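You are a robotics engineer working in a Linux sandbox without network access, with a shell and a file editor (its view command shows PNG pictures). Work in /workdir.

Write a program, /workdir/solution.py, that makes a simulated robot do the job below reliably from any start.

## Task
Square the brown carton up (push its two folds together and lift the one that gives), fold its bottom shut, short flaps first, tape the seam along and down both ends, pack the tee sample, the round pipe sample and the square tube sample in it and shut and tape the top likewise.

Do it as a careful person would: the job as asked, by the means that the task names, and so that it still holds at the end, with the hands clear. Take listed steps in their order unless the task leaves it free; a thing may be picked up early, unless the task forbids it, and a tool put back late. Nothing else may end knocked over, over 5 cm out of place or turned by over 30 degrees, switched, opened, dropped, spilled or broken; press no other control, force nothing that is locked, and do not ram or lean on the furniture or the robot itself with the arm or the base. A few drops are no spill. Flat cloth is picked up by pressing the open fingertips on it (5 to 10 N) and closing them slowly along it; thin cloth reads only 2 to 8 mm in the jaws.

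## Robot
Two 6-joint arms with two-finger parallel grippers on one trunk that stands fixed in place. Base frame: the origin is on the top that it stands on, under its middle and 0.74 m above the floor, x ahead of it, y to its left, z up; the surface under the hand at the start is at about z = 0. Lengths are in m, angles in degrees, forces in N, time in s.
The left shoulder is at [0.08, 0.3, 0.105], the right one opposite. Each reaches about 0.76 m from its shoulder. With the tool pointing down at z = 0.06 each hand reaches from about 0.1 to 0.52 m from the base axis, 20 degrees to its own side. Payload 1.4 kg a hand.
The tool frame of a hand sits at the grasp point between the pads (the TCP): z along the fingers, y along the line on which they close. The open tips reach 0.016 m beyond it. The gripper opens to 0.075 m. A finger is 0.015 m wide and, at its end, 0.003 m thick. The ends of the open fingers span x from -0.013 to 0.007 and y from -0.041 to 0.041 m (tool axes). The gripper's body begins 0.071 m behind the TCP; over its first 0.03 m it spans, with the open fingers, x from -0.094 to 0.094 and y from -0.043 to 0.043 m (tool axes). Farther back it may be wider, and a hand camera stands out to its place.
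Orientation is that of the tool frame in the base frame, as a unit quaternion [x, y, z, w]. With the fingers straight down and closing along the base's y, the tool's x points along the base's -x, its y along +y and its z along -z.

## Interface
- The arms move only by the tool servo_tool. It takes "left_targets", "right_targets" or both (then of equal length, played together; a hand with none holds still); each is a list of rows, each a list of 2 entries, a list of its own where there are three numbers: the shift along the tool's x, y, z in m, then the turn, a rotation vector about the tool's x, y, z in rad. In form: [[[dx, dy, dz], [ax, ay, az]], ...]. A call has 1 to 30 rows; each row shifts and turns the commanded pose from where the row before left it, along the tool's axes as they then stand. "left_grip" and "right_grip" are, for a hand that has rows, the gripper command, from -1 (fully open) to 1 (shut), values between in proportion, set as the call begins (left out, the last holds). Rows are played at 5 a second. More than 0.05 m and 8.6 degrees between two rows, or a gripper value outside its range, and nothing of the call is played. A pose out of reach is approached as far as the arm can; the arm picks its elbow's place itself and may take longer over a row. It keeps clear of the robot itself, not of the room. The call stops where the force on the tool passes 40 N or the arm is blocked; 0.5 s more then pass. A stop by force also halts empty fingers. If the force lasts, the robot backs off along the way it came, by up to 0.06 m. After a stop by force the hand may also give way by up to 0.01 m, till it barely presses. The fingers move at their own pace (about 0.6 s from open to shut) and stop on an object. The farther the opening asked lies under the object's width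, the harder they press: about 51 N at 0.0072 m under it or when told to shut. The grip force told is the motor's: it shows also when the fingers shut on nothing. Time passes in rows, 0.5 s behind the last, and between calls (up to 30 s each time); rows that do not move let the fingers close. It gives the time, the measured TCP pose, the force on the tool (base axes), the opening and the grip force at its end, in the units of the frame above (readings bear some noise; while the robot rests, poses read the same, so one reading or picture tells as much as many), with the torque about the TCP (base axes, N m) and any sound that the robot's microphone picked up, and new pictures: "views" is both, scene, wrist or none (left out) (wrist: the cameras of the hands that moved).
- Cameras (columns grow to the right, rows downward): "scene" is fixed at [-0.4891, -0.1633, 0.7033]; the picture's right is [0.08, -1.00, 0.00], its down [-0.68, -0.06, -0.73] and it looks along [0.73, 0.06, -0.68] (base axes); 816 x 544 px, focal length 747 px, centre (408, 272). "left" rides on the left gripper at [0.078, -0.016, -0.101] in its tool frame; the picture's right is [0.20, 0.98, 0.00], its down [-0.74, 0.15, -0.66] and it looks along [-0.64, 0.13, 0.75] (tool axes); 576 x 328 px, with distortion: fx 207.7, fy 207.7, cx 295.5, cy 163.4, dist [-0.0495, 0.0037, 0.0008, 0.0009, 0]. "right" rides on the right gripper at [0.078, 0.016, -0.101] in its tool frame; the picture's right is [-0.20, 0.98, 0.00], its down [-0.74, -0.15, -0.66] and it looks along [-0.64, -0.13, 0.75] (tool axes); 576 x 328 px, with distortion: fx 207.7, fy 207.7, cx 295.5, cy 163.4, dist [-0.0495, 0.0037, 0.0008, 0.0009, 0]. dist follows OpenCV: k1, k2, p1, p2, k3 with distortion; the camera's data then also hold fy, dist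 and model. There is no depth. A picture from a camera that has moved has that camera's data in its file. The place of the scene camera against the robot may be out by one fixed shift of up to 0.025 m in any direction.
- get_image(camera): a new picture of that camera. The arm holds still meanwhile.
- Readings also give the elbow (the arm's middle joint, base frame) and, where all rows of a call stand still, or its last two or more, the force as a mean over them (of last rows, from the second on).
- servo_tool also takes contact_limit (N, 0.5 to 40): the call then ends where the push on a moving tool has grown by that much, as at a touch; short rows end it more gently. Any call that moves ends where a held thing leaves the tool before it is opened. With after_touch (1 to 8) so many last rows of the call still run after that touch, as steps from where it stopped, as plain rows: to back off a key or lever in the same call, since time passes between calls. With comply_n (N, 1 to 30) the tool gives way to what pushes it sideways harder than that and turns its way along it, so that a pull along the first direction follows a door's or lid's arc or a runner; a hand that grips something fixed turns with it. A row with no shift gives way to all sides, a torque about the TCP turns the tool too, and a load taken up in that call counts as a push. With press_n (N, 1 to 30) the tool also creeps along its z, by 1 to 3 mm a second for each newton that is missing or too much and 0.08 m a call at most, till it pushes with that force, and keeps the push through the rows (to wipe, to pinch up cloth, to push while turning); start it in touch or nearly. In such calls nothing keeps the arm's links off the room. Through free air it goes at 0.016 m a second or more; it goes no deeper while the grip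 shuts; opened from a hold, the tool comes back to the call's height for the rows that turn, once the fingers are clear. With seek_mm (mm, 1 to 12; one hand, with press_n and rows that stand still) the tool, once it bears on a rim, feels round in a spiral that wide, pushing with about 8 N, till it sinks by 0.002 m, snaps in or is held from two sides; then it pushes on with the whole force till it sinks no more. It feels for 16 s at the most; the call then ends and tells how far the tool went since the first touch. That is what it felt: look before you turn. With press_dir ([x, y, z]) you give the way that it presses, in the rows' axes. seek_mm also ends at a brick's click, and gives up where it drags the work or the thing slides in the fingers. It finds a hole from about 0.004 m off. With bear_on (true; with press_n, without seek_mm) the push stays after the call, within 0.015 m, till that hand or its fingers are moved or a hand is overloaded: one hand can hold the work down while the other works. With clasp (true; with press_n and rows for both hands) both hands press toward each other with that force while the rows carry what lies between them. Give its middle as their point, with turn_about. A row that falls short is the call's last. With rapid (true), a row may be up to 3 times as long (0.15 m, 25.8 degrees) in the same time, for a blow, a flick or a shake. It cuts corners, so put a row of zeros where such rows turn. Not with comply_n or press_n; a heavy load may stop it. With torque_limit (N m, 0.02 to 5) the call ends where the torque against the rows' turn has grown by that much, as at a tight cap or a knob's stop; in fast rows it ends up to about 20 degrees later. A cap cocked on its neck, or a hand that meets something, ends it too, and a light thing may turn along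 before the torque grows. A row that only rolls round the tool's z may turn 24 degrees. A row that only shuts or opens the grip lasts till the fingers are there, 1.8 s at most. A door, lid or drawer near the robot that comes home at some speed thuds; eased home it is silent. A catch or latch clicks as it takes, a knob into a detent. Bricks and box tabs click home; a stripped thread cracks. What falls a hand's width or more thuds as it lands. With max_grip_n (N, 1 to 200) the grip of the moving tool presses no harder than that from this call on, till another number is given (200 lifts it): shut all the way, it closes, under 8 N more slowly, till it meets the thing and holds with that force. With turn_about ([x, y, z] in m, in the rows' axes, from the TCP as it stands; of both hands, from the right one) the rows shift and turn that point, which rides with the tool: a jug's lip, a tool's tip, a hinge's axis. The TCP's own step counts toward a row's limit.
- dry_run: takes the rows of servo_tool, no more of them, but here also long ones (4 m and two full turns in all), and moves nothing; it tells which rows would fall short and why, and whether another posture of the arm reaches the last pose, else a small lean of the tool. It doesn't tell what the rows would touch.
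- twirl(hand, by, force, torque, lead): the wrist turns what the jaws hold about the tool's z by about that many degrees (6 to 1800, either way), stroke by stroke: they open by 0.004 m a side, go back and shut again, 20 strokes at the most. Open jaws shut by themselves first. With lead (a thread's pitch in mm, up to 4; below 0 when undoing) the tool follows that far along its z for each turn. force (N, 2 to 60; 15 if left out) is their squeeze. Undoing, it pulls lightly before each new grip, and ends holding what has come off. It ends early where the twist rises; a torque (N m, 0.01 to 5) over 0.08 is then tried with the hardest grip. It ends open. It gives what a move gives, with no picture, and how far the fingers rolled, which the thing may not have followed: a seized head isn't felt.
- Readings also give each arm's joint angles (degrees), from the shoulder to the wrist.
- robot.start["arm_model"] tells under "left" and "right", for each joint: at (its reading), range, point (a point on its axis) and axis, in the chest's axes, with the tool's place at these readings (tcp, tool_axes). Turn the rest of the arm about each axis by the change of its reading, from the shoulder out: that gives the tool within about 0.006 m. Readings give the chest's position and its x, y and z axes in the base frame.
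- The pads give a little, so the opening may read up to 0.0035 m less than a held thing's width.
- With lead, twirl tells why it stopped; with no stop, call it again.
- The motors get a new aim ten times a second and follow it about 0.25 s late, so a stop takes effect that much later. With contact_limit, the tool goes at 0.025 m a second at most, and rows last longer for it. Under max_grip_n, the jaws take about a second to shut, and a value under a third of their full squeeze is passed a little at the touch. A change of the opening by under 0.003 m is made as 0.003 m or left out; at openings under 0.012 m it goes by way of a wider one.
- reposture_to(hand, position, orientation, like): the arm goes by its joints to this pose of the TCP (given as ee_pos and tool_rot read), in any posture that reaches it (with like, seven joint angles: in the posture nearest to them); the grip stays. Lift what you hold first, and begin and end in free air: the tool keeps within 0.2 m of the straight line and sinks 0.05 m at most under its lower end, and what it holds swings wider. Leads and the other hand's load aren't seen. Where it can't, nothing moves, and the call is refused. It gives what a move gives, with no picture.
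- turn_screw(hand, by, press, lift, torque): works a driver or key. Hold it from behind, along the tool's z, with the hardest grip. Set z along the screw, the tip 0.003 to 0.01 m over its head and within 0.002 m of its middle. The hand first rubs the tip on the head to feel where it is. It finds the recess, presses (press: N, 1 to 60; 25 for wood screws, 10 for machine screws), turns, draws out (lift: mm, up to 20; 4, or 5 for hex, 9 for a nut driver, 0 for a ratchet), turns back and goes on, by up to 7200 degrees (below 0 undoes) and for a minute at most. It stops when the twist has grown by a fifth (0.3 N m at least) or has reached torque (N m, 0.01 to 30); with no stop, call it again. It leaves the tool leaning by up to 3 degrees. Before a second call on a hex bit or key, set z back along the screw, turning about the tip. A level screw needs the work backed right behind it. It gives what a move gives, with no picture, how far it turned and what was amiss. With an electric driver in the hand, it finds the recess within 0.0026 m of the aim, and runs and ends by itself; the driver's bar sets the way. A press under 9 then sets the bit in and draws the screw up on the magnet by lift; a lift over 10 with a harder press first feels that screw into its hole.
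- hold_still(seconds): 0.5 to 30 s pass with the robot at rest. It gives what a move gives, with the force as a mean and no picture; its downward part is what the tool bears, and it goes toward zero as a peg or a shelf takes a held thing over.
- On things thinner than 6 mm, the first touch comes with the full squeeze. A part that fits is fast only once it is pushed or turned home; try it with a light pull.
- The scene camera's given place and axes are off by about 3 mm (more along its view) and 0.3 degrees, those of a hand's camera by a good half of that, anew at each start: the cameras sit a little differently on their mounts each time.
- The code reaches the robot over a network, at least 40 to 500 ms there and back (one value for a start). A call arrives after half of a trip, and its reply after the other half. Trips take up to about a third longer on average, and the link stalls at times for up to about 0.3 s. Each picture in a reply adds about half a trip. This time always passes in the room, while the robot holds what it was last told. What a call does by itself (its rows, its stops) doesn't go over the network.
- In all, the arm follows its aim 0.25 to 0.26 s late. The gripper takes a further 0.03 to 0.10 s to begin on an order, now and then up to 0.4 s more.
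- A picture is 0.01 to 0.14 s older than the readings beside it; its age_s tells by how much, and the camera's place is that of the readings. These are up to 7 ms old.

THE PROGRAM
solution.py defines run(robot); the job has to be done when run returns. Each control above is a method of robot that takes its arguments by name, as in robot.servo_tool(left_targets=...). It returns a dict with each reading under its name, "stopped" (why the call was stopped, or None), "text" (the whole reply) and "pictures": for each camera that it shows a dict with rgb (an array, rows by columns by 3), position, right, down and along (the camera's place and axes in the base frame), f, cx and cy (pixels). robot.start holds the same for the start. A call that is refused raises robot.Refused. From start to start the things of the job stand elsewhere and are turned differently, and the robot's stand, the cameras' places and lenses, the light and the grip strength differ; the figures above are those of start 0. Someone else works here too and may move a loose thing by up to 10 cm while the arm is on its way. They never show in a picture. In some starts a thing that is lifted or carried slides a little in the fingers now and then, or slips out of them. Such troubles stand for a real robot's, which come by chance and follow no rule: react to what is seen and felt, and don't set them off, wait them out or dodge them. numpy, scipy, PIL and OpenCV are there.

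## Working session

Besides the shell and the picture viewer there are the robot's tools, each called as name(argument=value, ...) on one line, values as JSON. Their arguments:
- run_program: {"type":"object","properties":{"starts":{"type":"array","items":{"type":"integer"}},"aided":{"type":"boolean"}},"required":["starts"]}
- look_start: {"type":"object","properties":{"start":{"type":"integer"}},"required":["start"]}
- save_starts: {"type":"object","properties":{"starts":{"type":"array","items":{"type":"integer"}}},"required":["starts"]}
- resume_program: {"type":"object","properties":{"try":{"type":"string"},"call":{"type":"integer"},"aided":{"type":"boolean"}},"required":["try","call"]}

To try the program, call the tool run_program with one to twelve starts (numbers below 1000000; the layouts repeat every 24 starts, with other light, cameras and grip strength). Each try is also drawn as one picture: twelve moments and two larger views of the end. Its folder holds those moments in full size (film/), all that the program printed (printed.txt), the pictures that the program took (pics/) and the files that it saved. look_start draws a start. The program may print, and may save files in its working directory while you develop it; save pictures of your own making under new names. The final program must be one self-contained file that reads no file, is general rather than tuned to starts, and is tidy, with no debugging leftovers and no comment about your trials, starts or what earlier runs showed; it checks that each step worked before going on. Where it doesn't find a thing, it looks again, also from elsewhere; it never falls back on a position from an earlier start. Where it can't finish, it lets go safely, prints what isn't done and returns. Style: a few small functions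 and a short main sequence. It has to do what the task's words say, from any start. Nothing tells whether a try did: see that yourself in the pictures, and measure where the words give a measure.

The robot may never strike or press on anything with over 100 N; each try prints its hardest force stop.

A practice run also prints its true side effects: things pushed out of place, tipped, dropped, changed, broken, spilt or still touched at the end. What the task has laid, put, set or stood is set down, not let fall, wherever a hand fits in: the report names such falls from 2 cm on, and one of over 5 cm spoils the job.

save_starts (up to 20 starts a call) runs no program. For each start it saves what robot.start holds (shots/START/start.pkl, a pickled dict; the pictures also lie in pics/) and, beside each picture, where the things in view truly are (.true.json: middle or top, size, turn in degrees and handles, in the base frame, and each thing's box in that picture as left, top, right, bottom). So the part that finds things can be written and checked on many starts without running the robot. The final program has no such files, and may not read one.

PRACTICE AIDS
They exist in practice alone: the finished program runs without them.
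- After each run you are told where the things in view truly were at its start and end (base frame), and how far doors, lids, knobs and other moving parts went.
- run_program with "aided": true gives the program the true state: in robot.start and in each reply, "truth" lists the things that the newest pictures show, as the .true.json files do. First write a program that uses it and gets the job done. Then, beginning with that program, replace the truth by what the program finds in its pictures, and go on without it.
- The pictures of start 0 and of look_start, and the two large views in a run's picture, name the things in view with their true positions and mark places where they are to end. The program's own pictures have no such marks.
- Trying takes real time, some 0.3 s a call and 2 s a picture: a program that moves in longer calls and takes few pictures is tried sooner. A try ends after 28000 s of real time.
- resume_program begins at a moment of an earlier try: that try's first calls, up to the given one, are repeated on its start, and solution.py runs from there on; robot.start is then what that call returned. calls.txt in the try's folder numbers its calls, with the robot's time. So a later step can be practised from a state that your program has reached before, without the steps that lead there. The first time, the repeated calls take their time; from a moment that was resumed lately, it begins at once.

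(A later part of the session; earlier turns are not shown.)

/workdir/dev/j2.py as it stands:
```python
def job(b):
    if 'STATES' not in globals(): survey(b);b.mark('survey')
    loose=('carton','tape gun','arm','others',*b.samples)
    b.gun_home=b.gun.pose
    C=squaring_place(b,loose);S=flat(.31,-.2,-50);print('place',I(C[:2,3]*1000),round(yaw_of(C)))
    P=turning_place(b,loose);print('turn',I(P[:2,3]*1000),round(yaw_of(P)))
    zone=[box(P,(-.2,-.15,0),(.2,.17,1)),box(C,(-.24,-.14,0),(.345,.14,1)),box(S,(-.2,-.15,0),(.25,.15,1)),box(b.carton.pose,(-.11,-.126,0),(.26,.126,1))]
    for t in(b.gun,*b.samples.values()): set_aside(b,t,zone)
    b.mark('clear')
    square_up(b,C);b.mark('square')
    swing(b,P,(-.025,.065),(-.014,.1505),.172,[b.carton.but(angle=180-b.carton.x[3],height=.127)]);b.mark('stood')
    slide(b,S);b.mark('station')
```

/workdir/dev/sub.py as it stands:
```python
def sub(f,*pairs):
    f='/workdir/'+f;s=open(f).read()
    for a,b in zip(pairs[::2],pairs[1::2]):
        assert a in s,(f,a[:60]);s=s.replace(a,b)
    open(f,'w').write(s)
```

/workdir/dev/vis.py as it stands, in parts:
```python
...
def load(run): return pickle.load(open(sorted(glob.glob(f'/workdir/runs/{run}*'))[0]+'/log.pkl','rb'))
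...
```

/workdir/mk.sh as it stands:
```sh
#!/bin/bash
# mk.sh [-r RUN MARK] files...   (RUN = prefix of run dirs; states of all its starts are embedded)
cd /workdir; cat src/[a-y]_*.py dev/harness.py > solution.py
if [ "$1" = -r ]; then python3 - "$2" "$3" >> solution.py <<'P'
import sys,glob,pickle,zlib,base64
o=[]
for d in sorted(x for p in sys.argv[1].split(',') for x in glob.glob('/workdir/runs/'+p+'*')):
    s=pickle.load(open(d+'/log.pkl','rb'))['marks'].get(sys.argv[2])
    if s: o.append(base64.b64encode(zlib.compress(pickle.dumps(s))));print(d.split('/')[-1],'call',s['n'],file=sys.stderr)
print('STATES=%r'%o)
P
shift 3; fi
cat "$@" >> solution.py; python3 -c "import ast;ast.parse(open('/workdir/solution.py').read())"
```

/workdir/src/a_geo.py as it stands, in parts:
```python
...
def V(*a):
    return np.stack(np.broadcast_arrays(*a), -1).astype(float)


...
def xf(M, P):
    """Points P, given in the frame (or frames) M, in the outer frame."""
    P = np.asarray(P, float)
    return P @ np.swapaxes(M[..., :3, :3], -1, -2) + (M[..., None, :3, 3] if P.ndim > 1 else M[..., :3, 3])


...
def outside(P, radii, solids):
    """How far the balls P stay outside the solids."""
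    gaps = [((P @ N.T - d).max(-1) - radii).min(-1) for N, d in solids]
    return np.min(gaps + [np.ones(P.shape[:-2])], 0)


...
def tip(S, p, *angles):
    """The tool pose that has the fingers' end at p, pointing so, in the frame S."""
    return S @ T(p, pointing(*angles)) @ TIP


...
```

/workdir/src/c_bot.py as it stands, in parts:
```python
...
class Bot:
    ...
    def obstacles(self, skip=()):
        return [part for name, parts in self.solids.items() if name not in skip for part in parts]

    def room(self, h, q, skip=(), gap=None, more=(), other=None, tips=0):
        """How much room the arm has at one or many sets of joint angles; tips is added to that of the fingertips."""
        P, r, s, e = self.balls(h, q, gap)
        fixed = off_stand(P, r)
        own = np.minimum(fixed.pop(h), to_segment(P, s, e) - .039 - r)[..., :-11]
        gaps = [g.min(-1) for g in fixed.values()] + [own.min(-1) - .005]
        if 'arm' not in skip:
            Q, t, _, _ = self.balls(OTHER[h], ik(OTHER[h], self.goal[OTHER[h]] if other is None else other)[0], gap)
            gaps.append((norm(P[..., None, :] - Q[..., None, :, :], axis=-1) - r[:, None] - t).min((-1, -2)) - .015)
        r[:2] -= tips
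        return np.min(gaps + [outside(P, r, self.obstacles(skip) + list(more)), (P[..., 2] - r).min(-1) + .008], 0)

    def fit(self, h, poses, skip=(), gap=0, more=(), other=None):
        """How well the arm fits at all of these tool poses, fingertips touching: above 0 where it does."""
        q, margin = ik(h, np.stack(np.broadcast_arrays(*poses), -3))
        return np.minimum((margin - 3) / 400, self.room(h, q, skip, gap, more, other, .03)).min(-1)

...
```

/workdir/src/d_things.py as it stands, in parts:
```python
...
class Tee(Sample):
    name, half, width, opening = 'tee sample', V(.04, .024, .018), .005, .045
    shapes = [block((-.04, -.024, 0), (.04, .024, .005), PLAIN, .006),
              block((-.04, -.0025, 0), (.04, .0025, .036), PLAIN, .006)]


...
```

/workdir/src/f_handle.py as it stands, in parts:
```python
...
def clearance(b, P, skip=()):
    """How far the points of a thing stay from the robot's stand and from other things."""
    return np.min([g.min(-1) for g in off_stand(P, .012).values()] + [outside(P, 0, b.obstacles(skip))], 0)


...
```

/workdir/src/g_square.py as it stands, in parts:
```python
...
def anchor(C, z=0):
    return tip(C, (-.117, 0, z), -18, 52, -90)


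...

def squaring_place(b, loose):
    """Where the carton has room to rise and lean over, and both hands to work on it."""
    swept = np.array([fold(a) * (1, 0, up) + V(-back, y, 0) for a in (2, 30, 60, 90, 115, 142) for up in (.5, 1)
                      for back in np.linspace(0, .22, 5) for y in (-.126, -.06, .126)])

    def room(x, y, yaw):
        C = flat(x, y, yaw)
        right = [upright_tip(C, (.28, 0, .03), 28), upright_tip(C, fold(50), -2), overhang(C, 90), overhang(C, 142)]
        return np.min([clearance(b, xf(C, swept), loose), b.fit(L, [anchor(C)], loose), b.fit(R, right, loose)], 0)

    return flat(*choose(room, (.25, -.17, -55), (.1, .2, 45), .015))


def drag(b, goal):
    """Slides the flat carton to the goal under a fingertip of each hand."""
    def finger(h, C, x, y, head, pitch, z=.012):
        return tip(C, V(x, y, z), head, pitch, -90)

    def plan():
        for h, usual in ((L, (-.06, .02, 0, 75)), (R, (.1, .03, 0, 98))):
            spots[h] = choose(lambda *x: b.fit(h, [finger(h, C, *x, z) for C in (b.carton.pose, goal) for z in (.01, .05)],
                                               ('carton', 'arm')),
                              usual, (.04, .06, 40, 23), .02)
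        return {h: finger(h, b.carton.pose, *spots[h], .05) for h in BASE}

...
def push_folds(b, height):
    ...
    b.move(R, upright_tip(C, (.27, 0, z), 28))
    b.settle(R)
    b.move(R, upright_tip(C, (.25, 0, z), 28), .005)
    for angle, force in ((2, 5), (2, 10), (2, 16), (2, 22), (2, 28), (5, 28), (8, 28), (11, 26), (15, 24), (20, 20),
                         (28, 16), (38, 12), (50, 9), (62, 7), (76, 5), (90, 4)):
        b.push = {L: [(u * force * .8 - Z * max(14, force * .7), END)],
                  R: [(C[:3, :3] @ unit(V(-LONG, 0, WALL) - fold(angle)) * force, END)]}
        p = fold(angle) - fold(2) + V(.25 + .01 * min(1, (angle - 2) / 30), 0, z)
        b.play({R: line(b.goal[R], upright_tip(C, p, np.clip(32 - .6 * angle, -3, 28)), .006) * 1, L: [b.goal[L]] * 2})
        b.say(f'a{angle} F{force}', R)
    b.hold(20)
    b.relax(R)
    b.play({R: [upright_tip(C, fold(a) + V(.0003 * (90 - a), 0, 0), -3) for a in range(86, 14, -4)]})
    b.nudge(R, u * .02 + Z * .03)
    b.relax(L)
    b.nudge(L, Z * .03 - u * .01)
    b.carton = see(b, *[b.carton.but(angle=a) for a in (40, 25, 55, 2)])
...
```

```bash
cd /workdir && for f in dev/up.py dev/p22.py dev/p23.py dev/p24.py dev/p25.py dev/p26.py dev/p27.py; do echo "##### $f"; cat $f; done
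```

```text
##### dev/up.py
def stand(b,G):
    if 'MOCK' in globals(): return G
    M=cpose(b);w=rad(W(b));return flat(*M[:2,3],yaw_of(M))
def skew(b): return 0 if 'MOCK' in globals() else 1/np.tan(rad(W(b)))
def flap(S,o,a,H=.177,rho=.05,along=0):
    """point on the outer face of the flap whose wall faces o, and the way to push"""
    o=V(*o,0);e=.11 if o[0] else .077;n=o*np.cos(rad(a))+Z*np.sin(rad(a));t=Z*np.cos(rad(a))-o*np.sin(rad(a))
    return xf(S,o*e+Z*(H-.004*abs(o[0]))+t*rho+n*.004+np.cross(Z,o)*along),-S[:3,:3]@n
def pointing(head,pitch,roll): return rz(head)@ry(pitch)@rx(roll)@FLANGE
def best(b,h,p,heads,pitches,rolls,prefer=0,**kw):
    G=np.array(np.meshgrid(heads,pitches,rolls)).reshape(3,-1);M=T(p,pointing(*G))@TIP
    k=np.minimum(b.fit(h,M,**kw),.025)+prefer*G[1]/1e4;i=k.argmax();print(h,'best',I(G[:,i]),round(k[i]-prefer*G[1,i]/1e4,3),I(ik(h,M[i])[0]));return M[i,:3,:3]
SAG={L:V(0,0,.009),R:V(0,0,.002)}
def standing(b,S,H,ups):
    b.solids={k:v for k,v in b.solids.items() if not k.startswith('c')};b.solids['carton']=box(S,(-.114,-.08,0),(.114,.08,H+.004))
    for o in ups:
        lo,hi=V(-.114,-.08,H),V(.114,.08,H+.076);k=0 if o[0] else 1
        if o[k]>0: lo[k]=hi[k]-.008
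        else: hi[k]=lo[k]+.008
        b.solids[f'c{o}']=box(S,lo,hi)
def cs(b): return [k for k in b.solids if k.startswith('c')]
def choose(b,h,PN,heads,pitches,rolls,**kw):
    G=np.array(np.meshgrid(heads,pitches,rolls)).reshape(3,-1);A=pointing(*G)
    f=np.min([b.fit(h,T(p,A)@TIP,*k,**kw) for p,n,*k in PN],0);c=np.min([A[:,:,2]@n for p,n,*k in PN],0)
    i=(np.minimum(f,.02)+.02*c).argmax();print(h,'choose',I(G[:,i]),round(f[i],3),int(deg(np.arccos(c[i]))),I(ik(h,T(PN[0][0],A[i])@TIP)[0]));return A[i]
def viewpose(b,h,target,way,d=.2,gap=0):
    G=np.array(np.meshgrid(np.arange(-180,180,15),np.arange(-10,90,10),np.arange(-180,180,20))).reshape(3,-1);A=pointing(*G);k=.016 if h==R else -.016
    ray=A@unit((-.42,-k*8,.9));M=T(target-ray*d-A@V(.078,k,-.101),A);c=ray@unit(way);M=M[c>.7];c=c[c>.7]
    f=b.fit(h,M,gap=gap);i=(np.minimum(f,.03)+.03*c).argmax();print('view',round(f[i],3),round(c[i],2));return M[i]
##### dev/p22.py
SAG={L:V(0,0,.009),R:V(0,0,.002)}
def job(b):
    b.look('scene');S=stand(b,flat(.332,-.241,-53));y=yaw_of(S);b.solids={k:v for k,v in b.solids.items() if k!='carton'};b.push={L:[],R:[]}
    O={L:(-1,0),R:(1,0)};u=S[:3,0]
    def at(h,a,d=0,rho=.056):
        p,n=flap(S,O[h],a,rho=rho);return T(p-n*d+SAG[h],pointing(y,np.interp(a,(0,60,110,150),(0,35,46,54)),0) if h==L else pointing(-5,70,-100))@TIP
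    def arc(h,A,F,**kw):
        for a0,a1 in zip(A,A[1:]):
            b.push[h]=[(flap(S,O[h],min(a1,115))[1]*F*min(1,.2+a1/60),END)]
            back=-b.push[h][0][0]@u*u
            o=OTHER[h];b.push[o]=[(back*(a1<90)*(1 if h==R else .4)+hold[o],END)]
            b.steer({h:[at(h,a) for a in np.linspace(a0,a1,int(abs(a1-a0)/5)+2)[1:]],o:[b.goal[o]]},**kw);b.say(str(a1),h)
    hold={L:0,R:0}
    wall=lambda d,z:T(xf(S,(-.114-d,0,z))+SAG[L],pointing(y,0,0))@TIP
    b.move(L,shift(b.goal[L],0,0,.05))
    b.solids['carton']=box(S,(-.12,-.08,0),(.12,.08,.252))
    b.travel(L,wall(.025,.16),grip=-1);b.travel(R,at(R,0,.05),grip=1);b.settle(L);b.settle(R);b.say('pre',L,R)
    b.play({L:line(b.goal[L],wall(0,.16),.01),R:line(b.goal[R],at(R,0,.015),.01)})
    arc(R,(0,15,30,45,60,78,95),6);b.look('scene')
    b.relax(L);b.play({L:line(b.goal[L],wall(.025,.16))+line(wall(.025,.16),wall(.025,.28))+line(wall(.025,.28),wall(-.018,.28))},{L:-.3})
    b.goal[L]=b.touch(L,wall(-.018,.257));b.say('top',L);hold[L]=V(0,0,-5)
    arc(R,(95,112,129,146),7);b.hold(28);b.hold(12);b.say('held',R)
    b.relax(R);b.move(R,at(R,90,.015),.008);b.say('rest',R)
    rim=lambda z:T(xf(S,(.093,0,z)),pointing(-5,70,-60))@TIP
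    b.move(R,rim(.205));b.settle(R);b.goal[R]=b.touch(R,rim(.18));hold[R]=V(0,0,-8);b.press(R,hold[R]);b.say('rim',R)
    b.relax(L);b.play({L:line(b.goal[L],wall(-.018,.28))+line(wall(-.018,.28),wall(.025,.28))+line(wall(.025,.28),at(L,0,.02))},{L:.4},views='scene')
    S=stand(b,S);b.settle(L);b.move(L,at(L,0),.01)
    arc(L,(0,15,30,45,60,78,95,112,129,146),6.5);b.hold(28);b.hold(12);b.say('held',L);b.look('scene')
    b.relax(L);b.move(L,at(L,90,.015),.008);b.relax(R)
    b.play({h:line(b.goal[h],shift(b.goal[h],0,0,.03)) for h in O},views='scene');b.say('rel')
##### dev/p23.py
def job(b):
    b.look('scene');S=stand(b,flat(.336,-.243,-52));y=yaw_of(S);b.relax(L,R);u,v=S[:3,0],S[:3,1];H=.177
    def at(h,a,d=0,rho=.056):
        p,n=flap(S,(-1,0),a,rho=rho);return T(p-n*d+SAG[h],pointing(y,np.interp(a,(0,60,110,150),(0,35,46,54)),0))@TIP
    wall=lambda d,z:T(xf(S,(-.114-d,0,z))+SAG[L],pointing(y,0,0))@TIP
    b.play({L:line(b.goal[L],wall(-.018,.28))+line(wall(-.018,.28),wall(.025,.28))+line(wall(.025,.28),at(L,0,.02))},{L:0})
    standing(b,S,H,[(0,1),(0,-1),(-1,0)])
    As=choose(b,R,[(xf(S,(.134,0,H-.016)),-u)],range(0,100,10),range(20,85,5),range(-120,121,20),gap=0)
    stop=lambda d,z=0:T(xf(S,(.114+.003+d,0,H-.016+z))+SAG[R],As)@TIP
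    b.nudge(R,(0,0,.015));b.travel(R,stop(.025));b.settle(R);b.settle(L)
    b.play({R:line(b.goal[R],stop(0),.01),L:line(b.goal[L],at(L,0),.01)});b.say('pre',L,R)
    A=(0,15,30,45,60,78,95,112,129,146)
    for a0,a1 in zip(A,A[1:]):
        F=flap(S,(-1,0),min(a1,110))[1]*6.5*min(1,.2+a1/60);b.push={L:[(F,END)],R:[(-(F@u)*u*(a1<90),END)]}
        b.steer({L:[at(L,a) for a in np.linspace(a0,a1,5)[1:]],R:[b.goal[R]]});b.say(str(a1),L,R)
    b.hold(28);b.hold(12);b.say('held',L);b.look('scene')
    b.relax(L,R);b.play({L:line(b.goal[L],at(L,90,.015),.008)+line(at(L,90,.015),at(L,60,.04)),R:line(b.goal[R],stop(.025))},views='scene');b.say('rel')
    # long flaps
    S=stand(b,S);y=yaw_of(S);standing(b,S,H,[(0,1),(0,-1)]);O={L:(0,1),R:(0,-1)}
    fl=lambda h,a:flap(S,O[h],a,rho=.053,along=-.01*O[h][1])
    PN=lambda h:[(fl(h,a)[0]-d*fl(h,a)[1],fl(h,a)[1],k+['arm']) for a,d,k in((0,.03,[]),(45,0,cs(b)),(90,.018,cs(b)[1:]))]
    ax={L:choose(b,L,PN(L),y-np.arange(10,70,10),range(15,60,5),range(-100,101,20),gap=0),R:choose(b,R,PN(R),range(-30,70,10),range(35,85,5),range(-120,121,20),gap=0)}
    def lf(h,a,d=0): p,n=fl(h,a);return T(p-n*d+SAG[h],ax[h])@TIP
    b.grip(L,1);b.travel(L,lf(L,0,.03));b.travel(R,lf(R,0,.03),grip=1);b.settle(L);b.settle(R)
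    b.play({h:line(b.goal[h],lf(h,0),.01) for h in O},views='scene');b.say('pre',L,R)
    A=(0,15,30,45,60,75,90)
    for a0,a1 in zip(A,A[1:]):
        b.push={h:[(fl(h,a1)[1]*10*min(1,.1+a1/50),END)] for h in O}
        b.steer({h:[lf(h,a) for a in np.linspace(a0,a1,4)[1:]] for h in O});b.say(str(a1),L,R)
    b.hold(28);b.hold(12);b.say('held',L,R);b.look('scene')
    b.relax(L,R);b.play({h:[lf(h,a) for a in range(85,25,-5)]+line(lf(h,30),lf(h,30,.025)) for h in O},views='scene');b.say('rel')
##### dev/p24.py
def job(b):
    H=.177
    def see(G):
        b.look('scene');S=stand(b,G);standing(b,S,H,[(0,1),(0,-1)]);return S,yaw_of(S)
    S,y=see(flat(.316,-.213,-48))
    wall=lambda d,z:T(xf(S,(-.114-d,0,z))+SAG[L],pointing(y,0,0))@TIP
    b.travel(L,wall(.025,.15),grip=-1);b.settle(L);b.move(L,wall(0,.15),.01)
    for o in((-1,0),(1,0)):
        h=R;pn=lambda a:flap(S,o,a,rho=np.interp(a,(90,150),(.045,.058)))
        n=unit(V(0,0,-1)+S[:3,:3]@V(*o,0)*.2)
        A=choose(b,R,[(pn(80)[0]+Z*.02,n),(pn(150)[0],n,['carton']+[k for k in cs(b) if 0])],range(-40,91,10),range(60,89,4),range(-170,180,10),gap=0)
        at=lambda a,d=0:T(pn(a)[0]-pn(a)[1]*d+SAG[h],A)@TIP
        b.travel(h,at(80,.02));b.settle(h);b.move(h,at(85),.01)
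        Q=(85,105,122,138,150)
        for a0,a1 in zip(Q,Q[1:]):
            F=pn(min(a1,125))[1]*np.interp(a1,(85,135),(1,7));b.push={R:[(F,END)],L:[(-(F@S[:3,0])*S[:3,0]*(o[0]<0),END)]}
            b.steer({h:[at(a) for a in np.linspace(a0,a1,4)[1:]],L:[b.goal[L]]});b.say(str(a1),h)
        b.hold(30);b.hold(30);b.say('held',h)
        b.relax(L,R);b.play({h:[at(a) for a in range(148,84,-3)]+line(at(85),at(85,.03)),L:[b.goal[L]]});b.say('rel')
    b.move(L,wall(.04,.15));b.move(L,T(xf(S,(-.16,0,.24)),pointing(y,20,0))@TIP)
    S,y=see(S)
    O={L:(0,1),R:(0,-1)};v=S[:3,1];gap=.04
    fl=lambda h,a:flap(S,O[h],a,rho=.053,along=.08 if h==L else -.035)
    PN=[(fl(R,a)[0]-d*fl(R,a)[1],fl(R,a)[1],k) for a,d,k in((0,.03,[]),(45,0,cs(b)),(90,.018,cs(b)[1:]))]
    ax={L:pointing(y,20,0),R:choose(b,R,PN,range(-30,100,10),range(35,85,5),range(-120,121,20),gap=0)}
    def lf(h,a,d=0): p,n=fl(h,a);return T(p-n*d+SAG[h]+(h==L)*(Z*.005-v*gap/2),ax[h])@TIP
    b.travel(R,lf(R,0,.03))
    b.move(L,shift(lf(L,0,.014),*S[:3,0]*-.05),grip=1-gap/.0375);b.settle(L);b.settle(R);b.move(L,lf(L,0,.014),.015)
    b.play({h:line(b.goal[h],lf(h,0),.01) for h in O},views='scene');b.say('pre',L,R)
    A=((0,0),(12,12),(26,26),(40,40),(40,60),(40,78),(40,91),(50,91),(65,91),(78,91),(90,91))
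    for a0,a1 in zip(A,A[1:]):
        a0,a1=dict(zip(O,a0)),dict(zip(O,a1))
        F={h:fl(h,a1[h])[1]*10*min(1,.1+a1[h]/50) for h in O};F[R]=F[R]-v*((F[R]+F[L])@v)*.7
        b.push={h:[(F[h],END+(h==L)*V(0,gap/2,0))] for h in O}
        b.steer({h:[lf(h,a) for a in np.linspace(a0[h],a1[h],4)[1:]] for h in O});b.say(str(a1[L])+'/'+str(a1[R]),L,R)
    b.hold(28);b.say('held',L,R);b.look('scene')
    b.relax(R);b.push[L]=[(V(0,0,-19),END)];b.play({R:line(b.goal[R],lf(R,90,.04),.01),L:[b.goal[L]]});b.say('one',L)
    b.steer({L:[b.goal[L]]*2},views='both');b.say('one',L)
##### dev/p25.py
def job(b):
    H=.177
    def see(G):
        b.look('scene');S=stand(b,G);standing(b,S,H,[(0,1),(0,-1)]);return S,yaw_of(S)
    S,y=see(flat(.328,-.229,-47));u,v=S[:3,0],S[:3,1];b.relax(L,R)
    AL=pointing(y,20,0);lt=lambda x,yy,z:T(xf(S,(x,yy,H+z))+SAG[L]+Z*.005,AL)@TIP
    AR=pointing(y+90,42,0);AF=pointing(y+70,42,0)
    def rf(a,d=0): p,n=flap(S,(0,-1),a,rho=.058,along=-.04);return T(p-n*d+SAG[R],AF)@TIP
    rw=lambda d:T(xf(S,(-.005,-.083-d,H-.02))+SAG[R],AR)@TIP
    print([I(ik(R,M)[0]) for M in(rf(0,.025),rw(.02))],b.fit(R,[rf(0,.025),rw(.02)],gap=.075))
    b.nudge(L,-u*.03);b.move(L,lt(-.14,.077,.022),grip=-.2);b.settle(L);b.move(L,lt(-.055,.077,.022),.015);b.settle(L);b.grip(L,1);b.say('pinch',L)
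    b.travel(R,rf(0,.025));b.settle(R);b.move(R,rf(0),.01);b.say('pre',R)
    A=(0,12,24,36,50,68,88)
    for a0,a1 in zip(A,A[1:]):
        F=flap(S,(0,-1),a1*.85)[1]*min(11,5+a1/4);b.push={R:[(F,END)],L:[(-(F@v)*v*.8,END)]}
        b.follow({R:[rf(a) for a in np.linspace(a0,a1,4)[1:]],L:[b.goal[L]]});b.say(str(a1),L,R)
    b.hold(25);b.say('held',R);b.relax(L,R)
    b.play({R:[rf(a) for a in range(86,24,-5)]+line(rf(25),rf(0,.025))+line(rf(0,.025),rw(.02)),L:[b.goal[L]]},views='scene');b.say('rel')
    S=stand(b,S);b.grip(R,-1);b.settle(R);b.move(R,rw(0),.01);gap=.04
    def lf(a,d=0): p,n=flap(S,(0,1),a,rho=.055,along=.03);return T(p-n*d+SAG[L]+Z*.005-v*gap/2,AL)@TIP
    b.grip(L,1-gap/.0375);b.move(L,lf(0,.01),.015);b.settle(L);b.say('pre',L,R)
    A=(0,12,24,36,50,68,88)
    for a0,a1 in zip(A,A[1:]):
        F=flap(S,(0,1),a1*.85)[1]*min(11,5+a1/4);b.push={L:[(F,END+V(0,gap/2,0))],R:[(-(F@v)*v*.8,END)]}
        b.follow({L:[lf(a) for a in np.linspace(a0,a1,4)[1:]],R:[b.goal[R]]});b.say(str(a1),L,R)
    b.hold(25);b.say('held',L);b.look('scene');b.relax(L,R)
    b.play({L:[lf(a) for a in range(86,24,-5)]+line(lf(25),lt(-.085,.03,.1))+line(lt(-.085,.03,.1),lt(-.085,0,.08)),R:line(b.goal[R],rw(.02))},views='both');b.say('rel')
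    S=stand(b,S);b.grip(L,-.9);b.settle(L);b.move(L,lt(-.085,0,.042),.01)
    for z,F,g in((.03,5,-.6),(.018,11,-.2),(.008,16,.1),(.003,21,.2)):
        b.push[L]=[(V(0,0,-F),END)];b.steer({L:line(b.goal[L],lt(-.085,0,z),.004)},{L:g});b.say(str(F),L)
    b.look('scene');b.say('hold',L)
##### dev/p26.py
def job(b):
    H=.177
    def see(G):
        b.look('scene');S=stand(b,G);standing(b,S,H,[(0,-1)]);return S,yaw_of(S)
    S,y=see(flat(.354,-.215,-46));u,v=S[:3,0],S[:3,1];b.relax(L,R)
    AL=pointing(y,20,0);lt=lambda x,yy,z:T(xf(S,(x,yy,H+z))+SAG[L]+Z*.005,AL)@TIP
    lw=lambda d,z=0:T(xf(S,(-.04,.083+d,H-.014+z))+SAG[L],pointing(y-28,40,0))@TIP
    AF=pointing(y+75,38,0);rt=lambda d,z:T(xf(S,(-.04,-.081+d,H+z))+SAG[R],AF)@TIP
    b.play({L:line(b.goal[L],lw(.02,.07))+line(lw(.02,.07),lw(.02)),R:line(b.goal[R],rt(-.025,.058))},{L:1,R:1});b.settle(L);b.settle(R)
    b.play({L:line(b.goal[L],lw(0),.01),R:line(b.goal[R],rt(0,.058),.01)});b.say('pre',L,R)
    for d,z,F in((.008,.057,5),(.015,.056,8),(.022,.054,11),(.03,.051,13),(.04,.046,13),(.048,.036,10)):
        b.push={R:[(v*F-Z*F*d*10,END)],L:[(-v*F,END)]}
        b.steer({R:line(b.goal[R],rt(d,z),.004),L:[b.goal[L]]});b.say(str(F),L,R)
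    for a in(65,78,89):
        p,n=flap(S,(0,-1),a,rho=.056,along=-.04);F=flap(S,(0,-1),a*.9)[1]*11;b.push={R:[(F,END)],L:[(-(F@v)*v,END)]}
        b.steer({R:line(b.goal[R],T(p+SAG[R],AF)@TIP,.005),L:[b.goal[L]]});b.say(str(a),L,R)
    b.hold(25);b.relax(L,R);b.play({R:line(b.goal[R],rt(.04,.046),.008)+line(rt(.04,.046),rt(-.01,.07)),L:line(b.goal[L],lw(.02))+line(lw(.02),lw(.02,.1))},views='scene');b.say('rel')
    S=stand(b,S);b.move(L,lt(-.085,0,.08),grip=-.9);b.settle(L);b.move(L,lt(-.085,0,.042),.01)
    for z,F,g in((.03,5,-.6),(.018,11,-.2),(.008,16,.1),(.003,21,.2)):
        b.push[L]=[(V(0,0,-F),END)];b.steer({L:line(b.goal[L],lt(-.085,0,z),.004)},{L:g});b.say(str(F),L)
    b.look('scene');b.say('hold',L)
##### dev/p27.py
def job(b):
    H=.177
    def see(G):
        b.look('scene');S=stand(b,G);standing(b,S,H+.045,[]);return S,yaw_of(S)
    S,y=see(flat(.371,-.21,-46));u,v=S[:3,0],S[:3,1];b.relax(L,R)
    b.play({R:line(b.goal[R],shift(b.goal[R],*Z*.05),.008)+line(shift(b.goal[R],*Z*.05),shift(b.goal[R],*Z*.06-v*.05)),L:line(b.goal[L],shift(b.goal[L],*v*.012-u*.1))})
    S,y=see(S);G=flat(.31,-.2,-50)
    As=choose(b,R,[(xf(K,(.134,0,.1)),-K[:3,0]) for K in(S,)],range(0,100,10),range(20,85,5),range(-120,121,20),gap=0)
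    both=lambda h,C,d=0:T(xf(C,(-.114-d,0,.1))+SAG[L],pointing(yaw_of(C),22,0))@TIP if h==L else T(xf(C,(.117+d,0,.1)),As)@TIP
    b.travel(L,both(L,S,.03));b.grip(L,-1);b.travel(R,both(R,S,.03));b.settle(L);b.settle(R);b.play({h:line(b.goal[h],both(h,S),.01) for h in BASE})
    b.push={L:[(u*3,END)],R:[(-u*3,END)]};b.play({h:[both(h,c) for c in line(S,G,.008,2)] for h in BASE});b.relax(L,R)
    b.play({h:line(b.goal[h],both(h,G,.025),.01) for h in BASE});S,y=see(G);b.say('slid');u,v=S[:3,0],S[:3,1]
    take_gun(b)
    AL=pointing(y,20,0);lt=lambda x,yy,z:T(xf(S,(x,yy,H+z))+SAG[L]+Z*.005,AL)@TIP
    b.travel(L,lt(-.085,0,.085));b.settle(L);b.move(L,lt(-.085,0,.042),.01)
    for z,F,g in((.03,5,-.6),(.018,11,-.2),(.008,16,.1),(.003,21,.2)):
        b.push[L]=[(V(0,0,-F),END)];b.steer({L:line(b.goal[L],lt(-.085,0,z),.004)},{L:g});b.say(str(F),L)
    b.look('scene');S=stand(b,S);standing(b,S,H,[]);Q=S@T((0,0,H+.0025),rz(180))
    g=lambda x,z,a:Q@gun_at(x,z,a)@GRASP
    b.travel(R,g(-.16,-.04,88));b.settle(R);b.look('scene');b.say('gun',R,L);print(gun_err(b,Q),b.truth['red tape gun'])
```

```bash
cd /workdir && for f in dev/gun2.py dev/p30.py dev/p31.py; do echo "##### $f"; cat $f; done; python3 - <<'E'
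import pickle
L=pickle.load(open('/workdir/dev/layouts.pkl','rb'))
for k,v in L.items():
    print(k,' '.join(f"{n.split()[0][:4]}({p[0]*1000:.0f},{p[1]*1000:.0f},{p[2]:.0f})" for n,p in v.items()))
E
```

```text
##### dev/gun2.py
NAT=T((.141,-.050,.029),rz(-5))
GB=np.array([[0,0,0,.028],[-.05,.025,0,.03],[-.108,.051,0,.058],[-.18,.013,0,.02],[-.22,.013,0,.02],[-.26,.013,0,.02],[-.285,.013,0,.02]])
GRASP=T((-.205,.014,-.006),down(180));GI=inv(GRASP)
WEIGHT=(V(0,0,4.5),xf(GI,(-.12,.03,0)))
def gun_at(x,z,g): return T((x,0,z),ry(-g)@np.array([[-1,0,0],[0,0,1],[0,1,0.]]))
def gun_err(b,S):
    """true minus read place of the gun's middle, in the frame S"""
    if 'MOCK' in globals() or 'red tape gun' not in b.truth_now: return V(0,0,0)
    return S[:3,:3].T@(V(*b.truth_now['red tape gun']['centre'])-xf(b.pose(R)@GI@inv(NAT),(0,0,.029)))
def take_gun(b):
    M=thing(b,'red tape gun')@NAT@GRASP;b.mem['gunhome']=M
    b.travel(R,shift(M,0,0,.08));b.grip(R,-.6);b.settle(R);b.move(R,M,.015);b.settle(R);b.grip(R,1)
    b.solids.pop('gun');b.load[R]=np.c_[xf(GI,GB[:,:3]),GB[:,3]];b.push[R]=[WEIGHT]
    b.move(R,shift(M,0,0,.08),.015)
##### dev/p30.py
def job(b):
    H=.177
    b.look('scene');S=stand(b,flat(.308,-.198,-48));standing(b,S,H+.045,[]);y=yaw_of(S);Q=S@T((0,0,H+.0025),rz(180));t=Q[:3,0]
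    corr=Q[:3,:3]@V(0,.006,.002);SG=-4
    def g(x,z,a): M=shift(Q@gun_at(x,z,a)@GRASP,*corr);return T(M[:3,3],rot(t*rad(SG))@M[:3,:3])
    lt=lambda x,yy,z,A:T(xf(S,(x,yy,H+.0025+z))+SAG[L]+Z*.002,A)@TIP
    A1=pointing(y,45,0);A2=pointing(y-33,45,0)
    b.relax(L);b.move(L,lt(-.085,0,.07,pointing(y,30,0)));b.move(L,lt(-.045,0,.065,pointing(y,36,0)),grip=-.9);b.settle(L);b.move(L,lt(-.04,0,.04,pointing(y,40,0)),.01)
    for z,F,gr in((.025,4,-.6),(.01,10,-.3),(0,15,-.1),(0,19,-.1)):
        b.push[L]=[(V(0,0,-F),END)];b.play({L:line(b.goal[L],lt(-.04,0,z,A1),.004)},{L:gr})
    b.say('hold',L);standing(b,S,H,[])
    b.travel(R,g(-.16,-.06,94));b.settle(R);RO=GI[:3,3]
    def ro():
        N=inv(Q)@shift(b.pose(R),*-corr);return (T(N[:3,3],rx(-SG)@N[:3,:3])@GI)[:3,3]
    def go(x,z,a,F,tag,**kw):
        b.push[R]=[WEIGHT,(t*F[0]-Z*F[1],RO)];b.play({R:line(b.goal[R],g(x,z,a),.006,3)},**kw)
        print(f'#{b.n} {tag} {I((x*1000,z*1000,a))}{F} ro{I(ro()*1000)} err{I(gun_err(b,Q)*1000)} F{I(Q[:3,:3].T@b.force(R))}',carton_state(b)[-30:]);return ro()
    x=go(-.14,-.06,94,(0,0),'near')[0]
    for i in range(2): x=go(x,-.06,94,(7,0),'press')[0]
    go(x,-.022,92,(7,0),'up');x0=x
    for z in np.arange(-.016,.03,.004):
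        if go(x,z,90,(6,0),'up')[0]>x0+.014: break
    z=go(x+.036,z+.006,80,(0,9),'top')[2];z=go(x+.062,z,72,(0,11),'top')[2]
    b.relax(L);b.play({L:line(b.goal[L],lt(-.04,0,.025,A1),.01)+line(lt(-.04,0,.025,A1),lt(-.025,.058,.025,A2))},{L:1});b.say('free',L);b.settle(L)
    b.move(L,lt(-.025,.058,0,A2),.008);b.press(L,(0,0,-17));b.say('side',L)
    for d,a in((.11,66),(.16,62),(.205,60)): z=go(x+d,z,a,(0,10),'top')[2]
    for d in np.arange(.215,.28,.008):
        p=go(x+d,z,58,(0,9),'edge')
        if p[2]<z-.008: break
    x=p[0];z-=.0125
    go(x,z-.012,40,(0,0),'corner')
    for i in range(2): x=go(x,z-.014,38,(-7,0),'wall')[0]
    x=go(x,z-.035,38,(-7,0),'down')[0];go(x,z-.06,38,(-7,0),'down',views='scene')
    for a in(46,54,62,70):
        go(x,z-.06,a,(-6,0),'tilt')
        if 'snap' in b.now['text']: break
    go(x+.025,z-.06,a,(0,0),'off');go(x+.025,.05,60,(0,0),'off');b.relax(L);b.nudge(L,(0,0,.04));b.travel(L,fk(L,V(-45,-25,110,55,0,0)));go(x,.06,80,(0,0),'up')
    b.travel(R,shift(b.mem['gunhome'],0,0,.08));b.move(R,shift(b.mem['gunhome'],0,0,.012),.015);b.push[R]=[];b.move(R,b.mem['gunhome'],.004);b.grip(R,-.6);b.load[R]=np.zeros((0,4));b.nudge(R,(0,0,.08))
    b.travel(L,viewpose(b,L,xf(S,(-.114,0,.15)),S[:3,0]-Z*.5,.22));b.look('scene');b.look('left');b.say('end');print(b.truth['red tape gun'])
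    b.travel(R,viewpose(b,R,xf(S,(.114,0,.15)),-S[:3,0]-Z*.7,.22),grip=1);b.look('right')
##### dev/p31.py
def job(b):
    H=.177;b.relax(L,R)
    b.look('scene');S=stand(b,flat(.321,-.192,-38));standing(b,S,H,[]);G=flat(.305,-.205,-50);yp,zp=-.045,.1
    def body(a,c):
        """carton frame rolled by a with its middle c beyond the station"""
        return G@T((0,c,.079*abs(np.sin(rad(a)))+.09*abs(np.cos(rad(a)))),rx(-a))@T((0,0,-.09))
    A=np.arange(0,181,5);arc=lambda a,s:.12*np.sin(rad(a-s))
    c=np.zeros(len(A))
    for i,a in enumerate(A):
        c[i]=np.interp(a,(0,40),(0,-.04)) if a<=40 else -.04+arc(a,41)-arc(40,41) if a<=90 else np.interp(a,(90,105),(-.03,-.045)) if a<=105 else -.045+arc(a,139)-arc(105,139) if a<=145 else np.interp(a,(145,180),(.035,0))
    keep=dict(b.solids);b.solids['carton']=box(G,(-.114,-.14,0),(.114,.14,.24))
    As=choose(b,R,[(xf(body(a,k),(.135,yp,zp)),-G[:3,0],['arm']) for a,k in list(zip(A,c))[::6]],range(30,100,6),range(12,70,6),range(-180,180,15),gap=0);b.solids=keep
    both=lambda h,C,d=0:T(xf(C,(-.114-d,yp,zp))+SAG[L],pointing(yaw_of(C),22,0))@TIP if h==L else T(xf(C,(.116+d,yp,zp))+SAG[R],As)@TIP
    b.travel(L,both(L,S,.03),grip=1);b.travel(R,both(R,S,.03));b.settle(L);b.settle(R);b.play({h:line(b.goal[h],both(h,S),.01) for h in BASE})
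    def go(Cs,tag,F=7,**kw):
        u=Cs[-1][:3,0];b.push={L:[(u*F,END)],R:[(-u*F,END)]};b.play({h:[both(h,k) for k in Cs] for h in BASE},**kw)
        M=None if 'MOCK' in globals() else cpose(b)
        if M is not None: print(b.n,tag,carton_state(b)[-32:],'tips',*[I(xf(inv(M)@b.pose(h),END)*1000) for h in BASE],I(b.force(L)),I(b.force(R)))
    go([S]*2,'clasp');go(line(S,G,.008,2),'slide')
    for i in range(1,len(A),3):
        P=[body(A[i-1],c[i-1])]
        for j in range(i,i+3): P+=line(P[-1],body(A[j],c[j]),.008,3)
        go(P[1:],str(A[i+2]),views='scene' if i%9==4 else 'none')
    b.relax(L,R);E=body(180,0);b.play({h:[b.goal[h]]*2+line(b.goal[h],both(h,E,.025),.008) for h in BASE},views='scene');b.say('out')
0 tee(693,-204,-148) roun(582,-170,-133) squa(753,-380,40) tape(401,-410,50) leaf(404,40,-44) insu(697,-477,-51) cart(103,-145,-45)
1 tee(486,-305,126) roun(355,-142,141) squa(765,-460,-106) tape(471,-551,50) leaf(499,-42,-54) cart(96,-172,-45)
2 tee(682,-295,40) roun(562,-283,-63) squa(789,-232,58) tape(436,-445,50) leaf(356,50,-33) insu(732,-513,-51) cart(127,-162,-49)
3 tee(602,-254,140) roun(634,-385,24) squa(807,-350,139) tape(401,-410,50) leaf(404,44,-45) insu(697,-477,-51) cart(103,-145,-45)
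4 tee(677,-174,154) roun(319,-120,-164) squa(663,-305,-29) tape(401,-410,50) leaf(403,41,-44) insu(697,-477,-51) cart(103,-145,-45)
5 tee(629,-254,137) roun(605,-156,136) squa(684,-361,122) tape(401,-410,50) leaf(406,42,-45) insu(697,-477,-51) cart(103,-145,-45)
6 tee(618,-309,47) roun(369,-138,59) squa(687,-201,175) tape(401,-410,50) leaf(396,66,-40) insu(697,-477,-51) cart(122,-180,-42)
7 tee(787,-224,150) roun(704,-380,-41) squa(536,-214,77) tape(401,-410,50) leaf(404,41,-44) insu(697,-477,-51) cart(103,-145,-45)
8 tee(752,-203,-171) roun(579,-183,93) squa(622,-396,-114) tape(401,-410,50) leaf(404,41,-44) insu(697,-477,-51) cart(103,-145,-45)
9 tee(608,-193,140) roun(685,-99,-132) squa(608,-382,-66) tape(401,-480,50) leaf(422,34,-35) insu(697,-548,-51) cart(134,-158,-67)
10 tee(463,-565,131) roun(307,-202,-15) squa(308,-670,-78) tape(144,-523,5) insu(305,-780,-96) leaf(473,-237,-94) cart(205,-9,-107)
11 tee(324,-660,19) roun(287,-393,117) squa(521,-652,120) tape(144,-523,5) insu(305,-780,-96) leaf(479,-259,-97) cart(167,-27,-120)
12 tee(763,-298,95) roun(749,-124,77) squa(680,-454,-110) tape(471,-480,50) leaf(466,17,-43) cart(188,-141,-72)
13 tee(566,-312,-29) roun(582,-552,-111) squa(754,-436,39) leaf(392,36,-32) tape(401,-480,50) cart(146,-148,-34)
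14 tee(768,-279,177) roun(668,-213,-50) squa(721,-408,76) tape(471,-480,50) leaf(440,-40,-61) cart(102,-175,-43)
15 tee(760,-236,112) roun(609,-534,117) squa(749,-355,-9) tape(471,-480,50) leaf(512,-60,-39) cart(169,-181,-45)
16 tee(648,-331,-69) roun(385,-269,-143) squa(789,-465,-100) leaf(406,-22,-41) tape(471,-551,50) cart(157,-186,-67)
17 tee(764,-163,61) roun(401,-194,144) squa(627,-312,58) tape(471,-480,50) leaf(475,77,-49) cart(202,-160,-69)
18 tee(685,-220,-121) roun(556,-192,-145) squa(817,-386,170) tape(401,-410,50) leaf(404,43,-45) insu(697,-477,-51) cart(103,-145,-45)
19 tee(660,-415,50) roun(717,-244,30) squa(590,-347,-71) tape(401,-480,50) leaf(356,-46,-47) cart(99,-160,-46)
20 tee(622,-245,115) roun(739,-400,-29) squa(814,-338,89) tape(401,-410,50) leaf(358,43,-30) insu(697,-477,-51) cart(109,-138,-43)
22 tee(478,-554,84) roun(296,-379,-35) squa(408,-726,46) leaf(480,-94,-106) tape(144,-523,5) cart(169,-23,-86)
23 tee(812,-411,51) roun(549,-226,-20) squa(594,-350,104) tape(401,-480,50) leaf(330,8,-58) insu(697,-548,-51) cart(144,-195,-52)
```

View /workdir/start0/pics/000_scene.png

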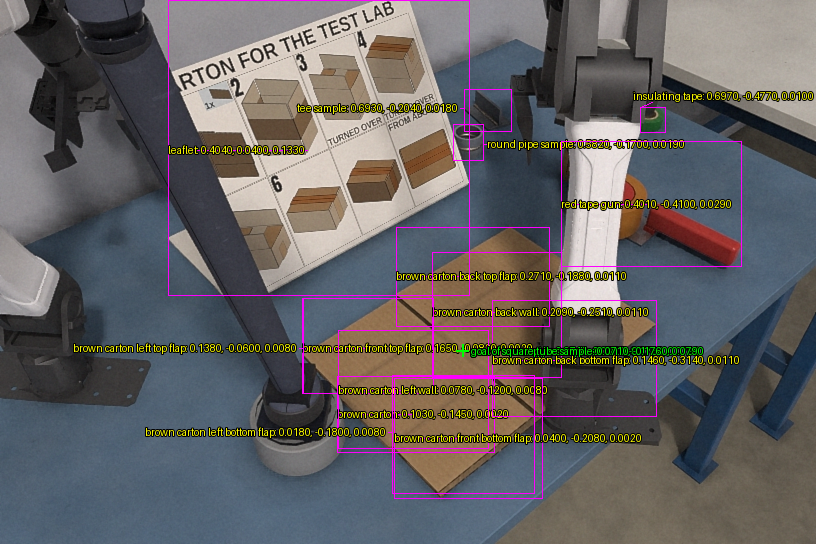

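```bash
cd /workdir && cat > /tmp/e1.py <<'E'
exec(open('/workdir/dev/sub.py').read())
sub('src/c_bot.py',"""        r[:2] -= tips
        return np.min(gaps + [outside(P, r, self.obstacles(skip) + list(more)), (P[..., 2] - r).min(-1) + .008], 0)""",
"""        r[:2] -= tips
        gaps.append(outside(P, r, self.obstacles(skip) + list(more)))
        r[9:-11] -= 2 * tips
        return np.min(gaps + [(P[..., 2] - r).min(-1) + .008], 0)""")
sub('src/g_square.py',"""def squaring_place(b, loose):""","""def finger(C, x, y, head, pitch, z=.012):
    return tip(C, V(x, y, z), head, pitch, -90)


def squaring_place(b, loose):""",
"""        return np.min([clearance(b, xf(C, swept), loose), b.fit(L, [anchor(C)], loose), b.fit(R, right, loose)], 0)""",
"""        left = [anchor(C), finger(C, -.085, .04, -10, 60)]
        return np.min([clearance(b, xf(C, swept), loose), b.fit(L, left, loose), b.fit(R, right, loose)], 0)""",
"""    def finger(h, C, x, y, head, pitch, z=.012):
        return tip(C, V(x, y, z), head, pitch, -90)

""","","finger(h, C,","finger(C,","finger(h, b.carton","finger(b.carton",", .006) * 1,",", .006),")
E
python3 /tmp/e1.py && ./mk.sh dev/j2.py && (python3 dev/mock.py 16,20,17,9 > /tmp/m1 & python3 dev/mock.py 13,19,23,10 > /tmp/m2; wait; cat /tmp/m1 /tmp/m2 | grep -v 'room #0')
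```

```text
START 16 3s
  place (237,-185) -48
  turn (294,-295) -82
  TROUBLE the right hand cannot reach there ['job:1495', 'set_aside:1167', 'pick:1106', 'approach:1063', 'bring:1042']
START 20 13s
  place (228,-173) -43
  turn (285,-237) -69
  spot tape gun (479,-498,42) 0.015
START 17 14s
  place (261,-202) -61
  turn (268,-168) -62
  spot tape gun (422,-581,32) 0.015
  spot round pipe sample (213,75,17) 0.017
START 9 15s
  place (246,-187) -54
  turn (272,-214) -78
  spot tape gun (440,-552,37) 0.015
START 13 18s
  place (238,-183) -49
  turn (307,-254) -74
  spot tape gun (367,-632,25) 0.017
  spot tee sample (541,-433,-12) 0.02
START 19 9s
  place (244,-225) -51
  turn (277,5) -47
  spot tape gun (429,-591,25) 0.015
  TROUBLE the right hand cannot reach there ['job:1497', 'square_up:1303', 'push_folds:1239', 'approach:1063', 'bring:1037']
START 23 12s
  place (251,-236) -56
  turn (322,-338) -78
  spot tape gun (410,-613,23) 0.015
  spot round pipe sample (543,-211,15) 0.013
  TROUBLE the right hand cannot reach there ['job:1497', 'square_up:1303', 'push_folds:1239', 'approach:1063', 'bring:1037']
START 10 18s
  place (195,-20) -76
  turn (257,-4) -44
  spot round pipe sample (-25,-130,21) 0.016
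  ! room #39 right -0.015
  ! room #40 right -0.015
  ! room #41 right -0.015
  ! room #42 right -0.015
  ! room #43 right -0.015
  ! room #44 right -0.015
  ! room #45 right -0.015
  ! room #46 right -0.015
  ! room #47 right -0.014
  ! room #48 right -0.014
  ! room #49 right -0.012
  ! room #50 right -0.007
  ! room #57 right -0.013
  ! room #98 right -0.007
```

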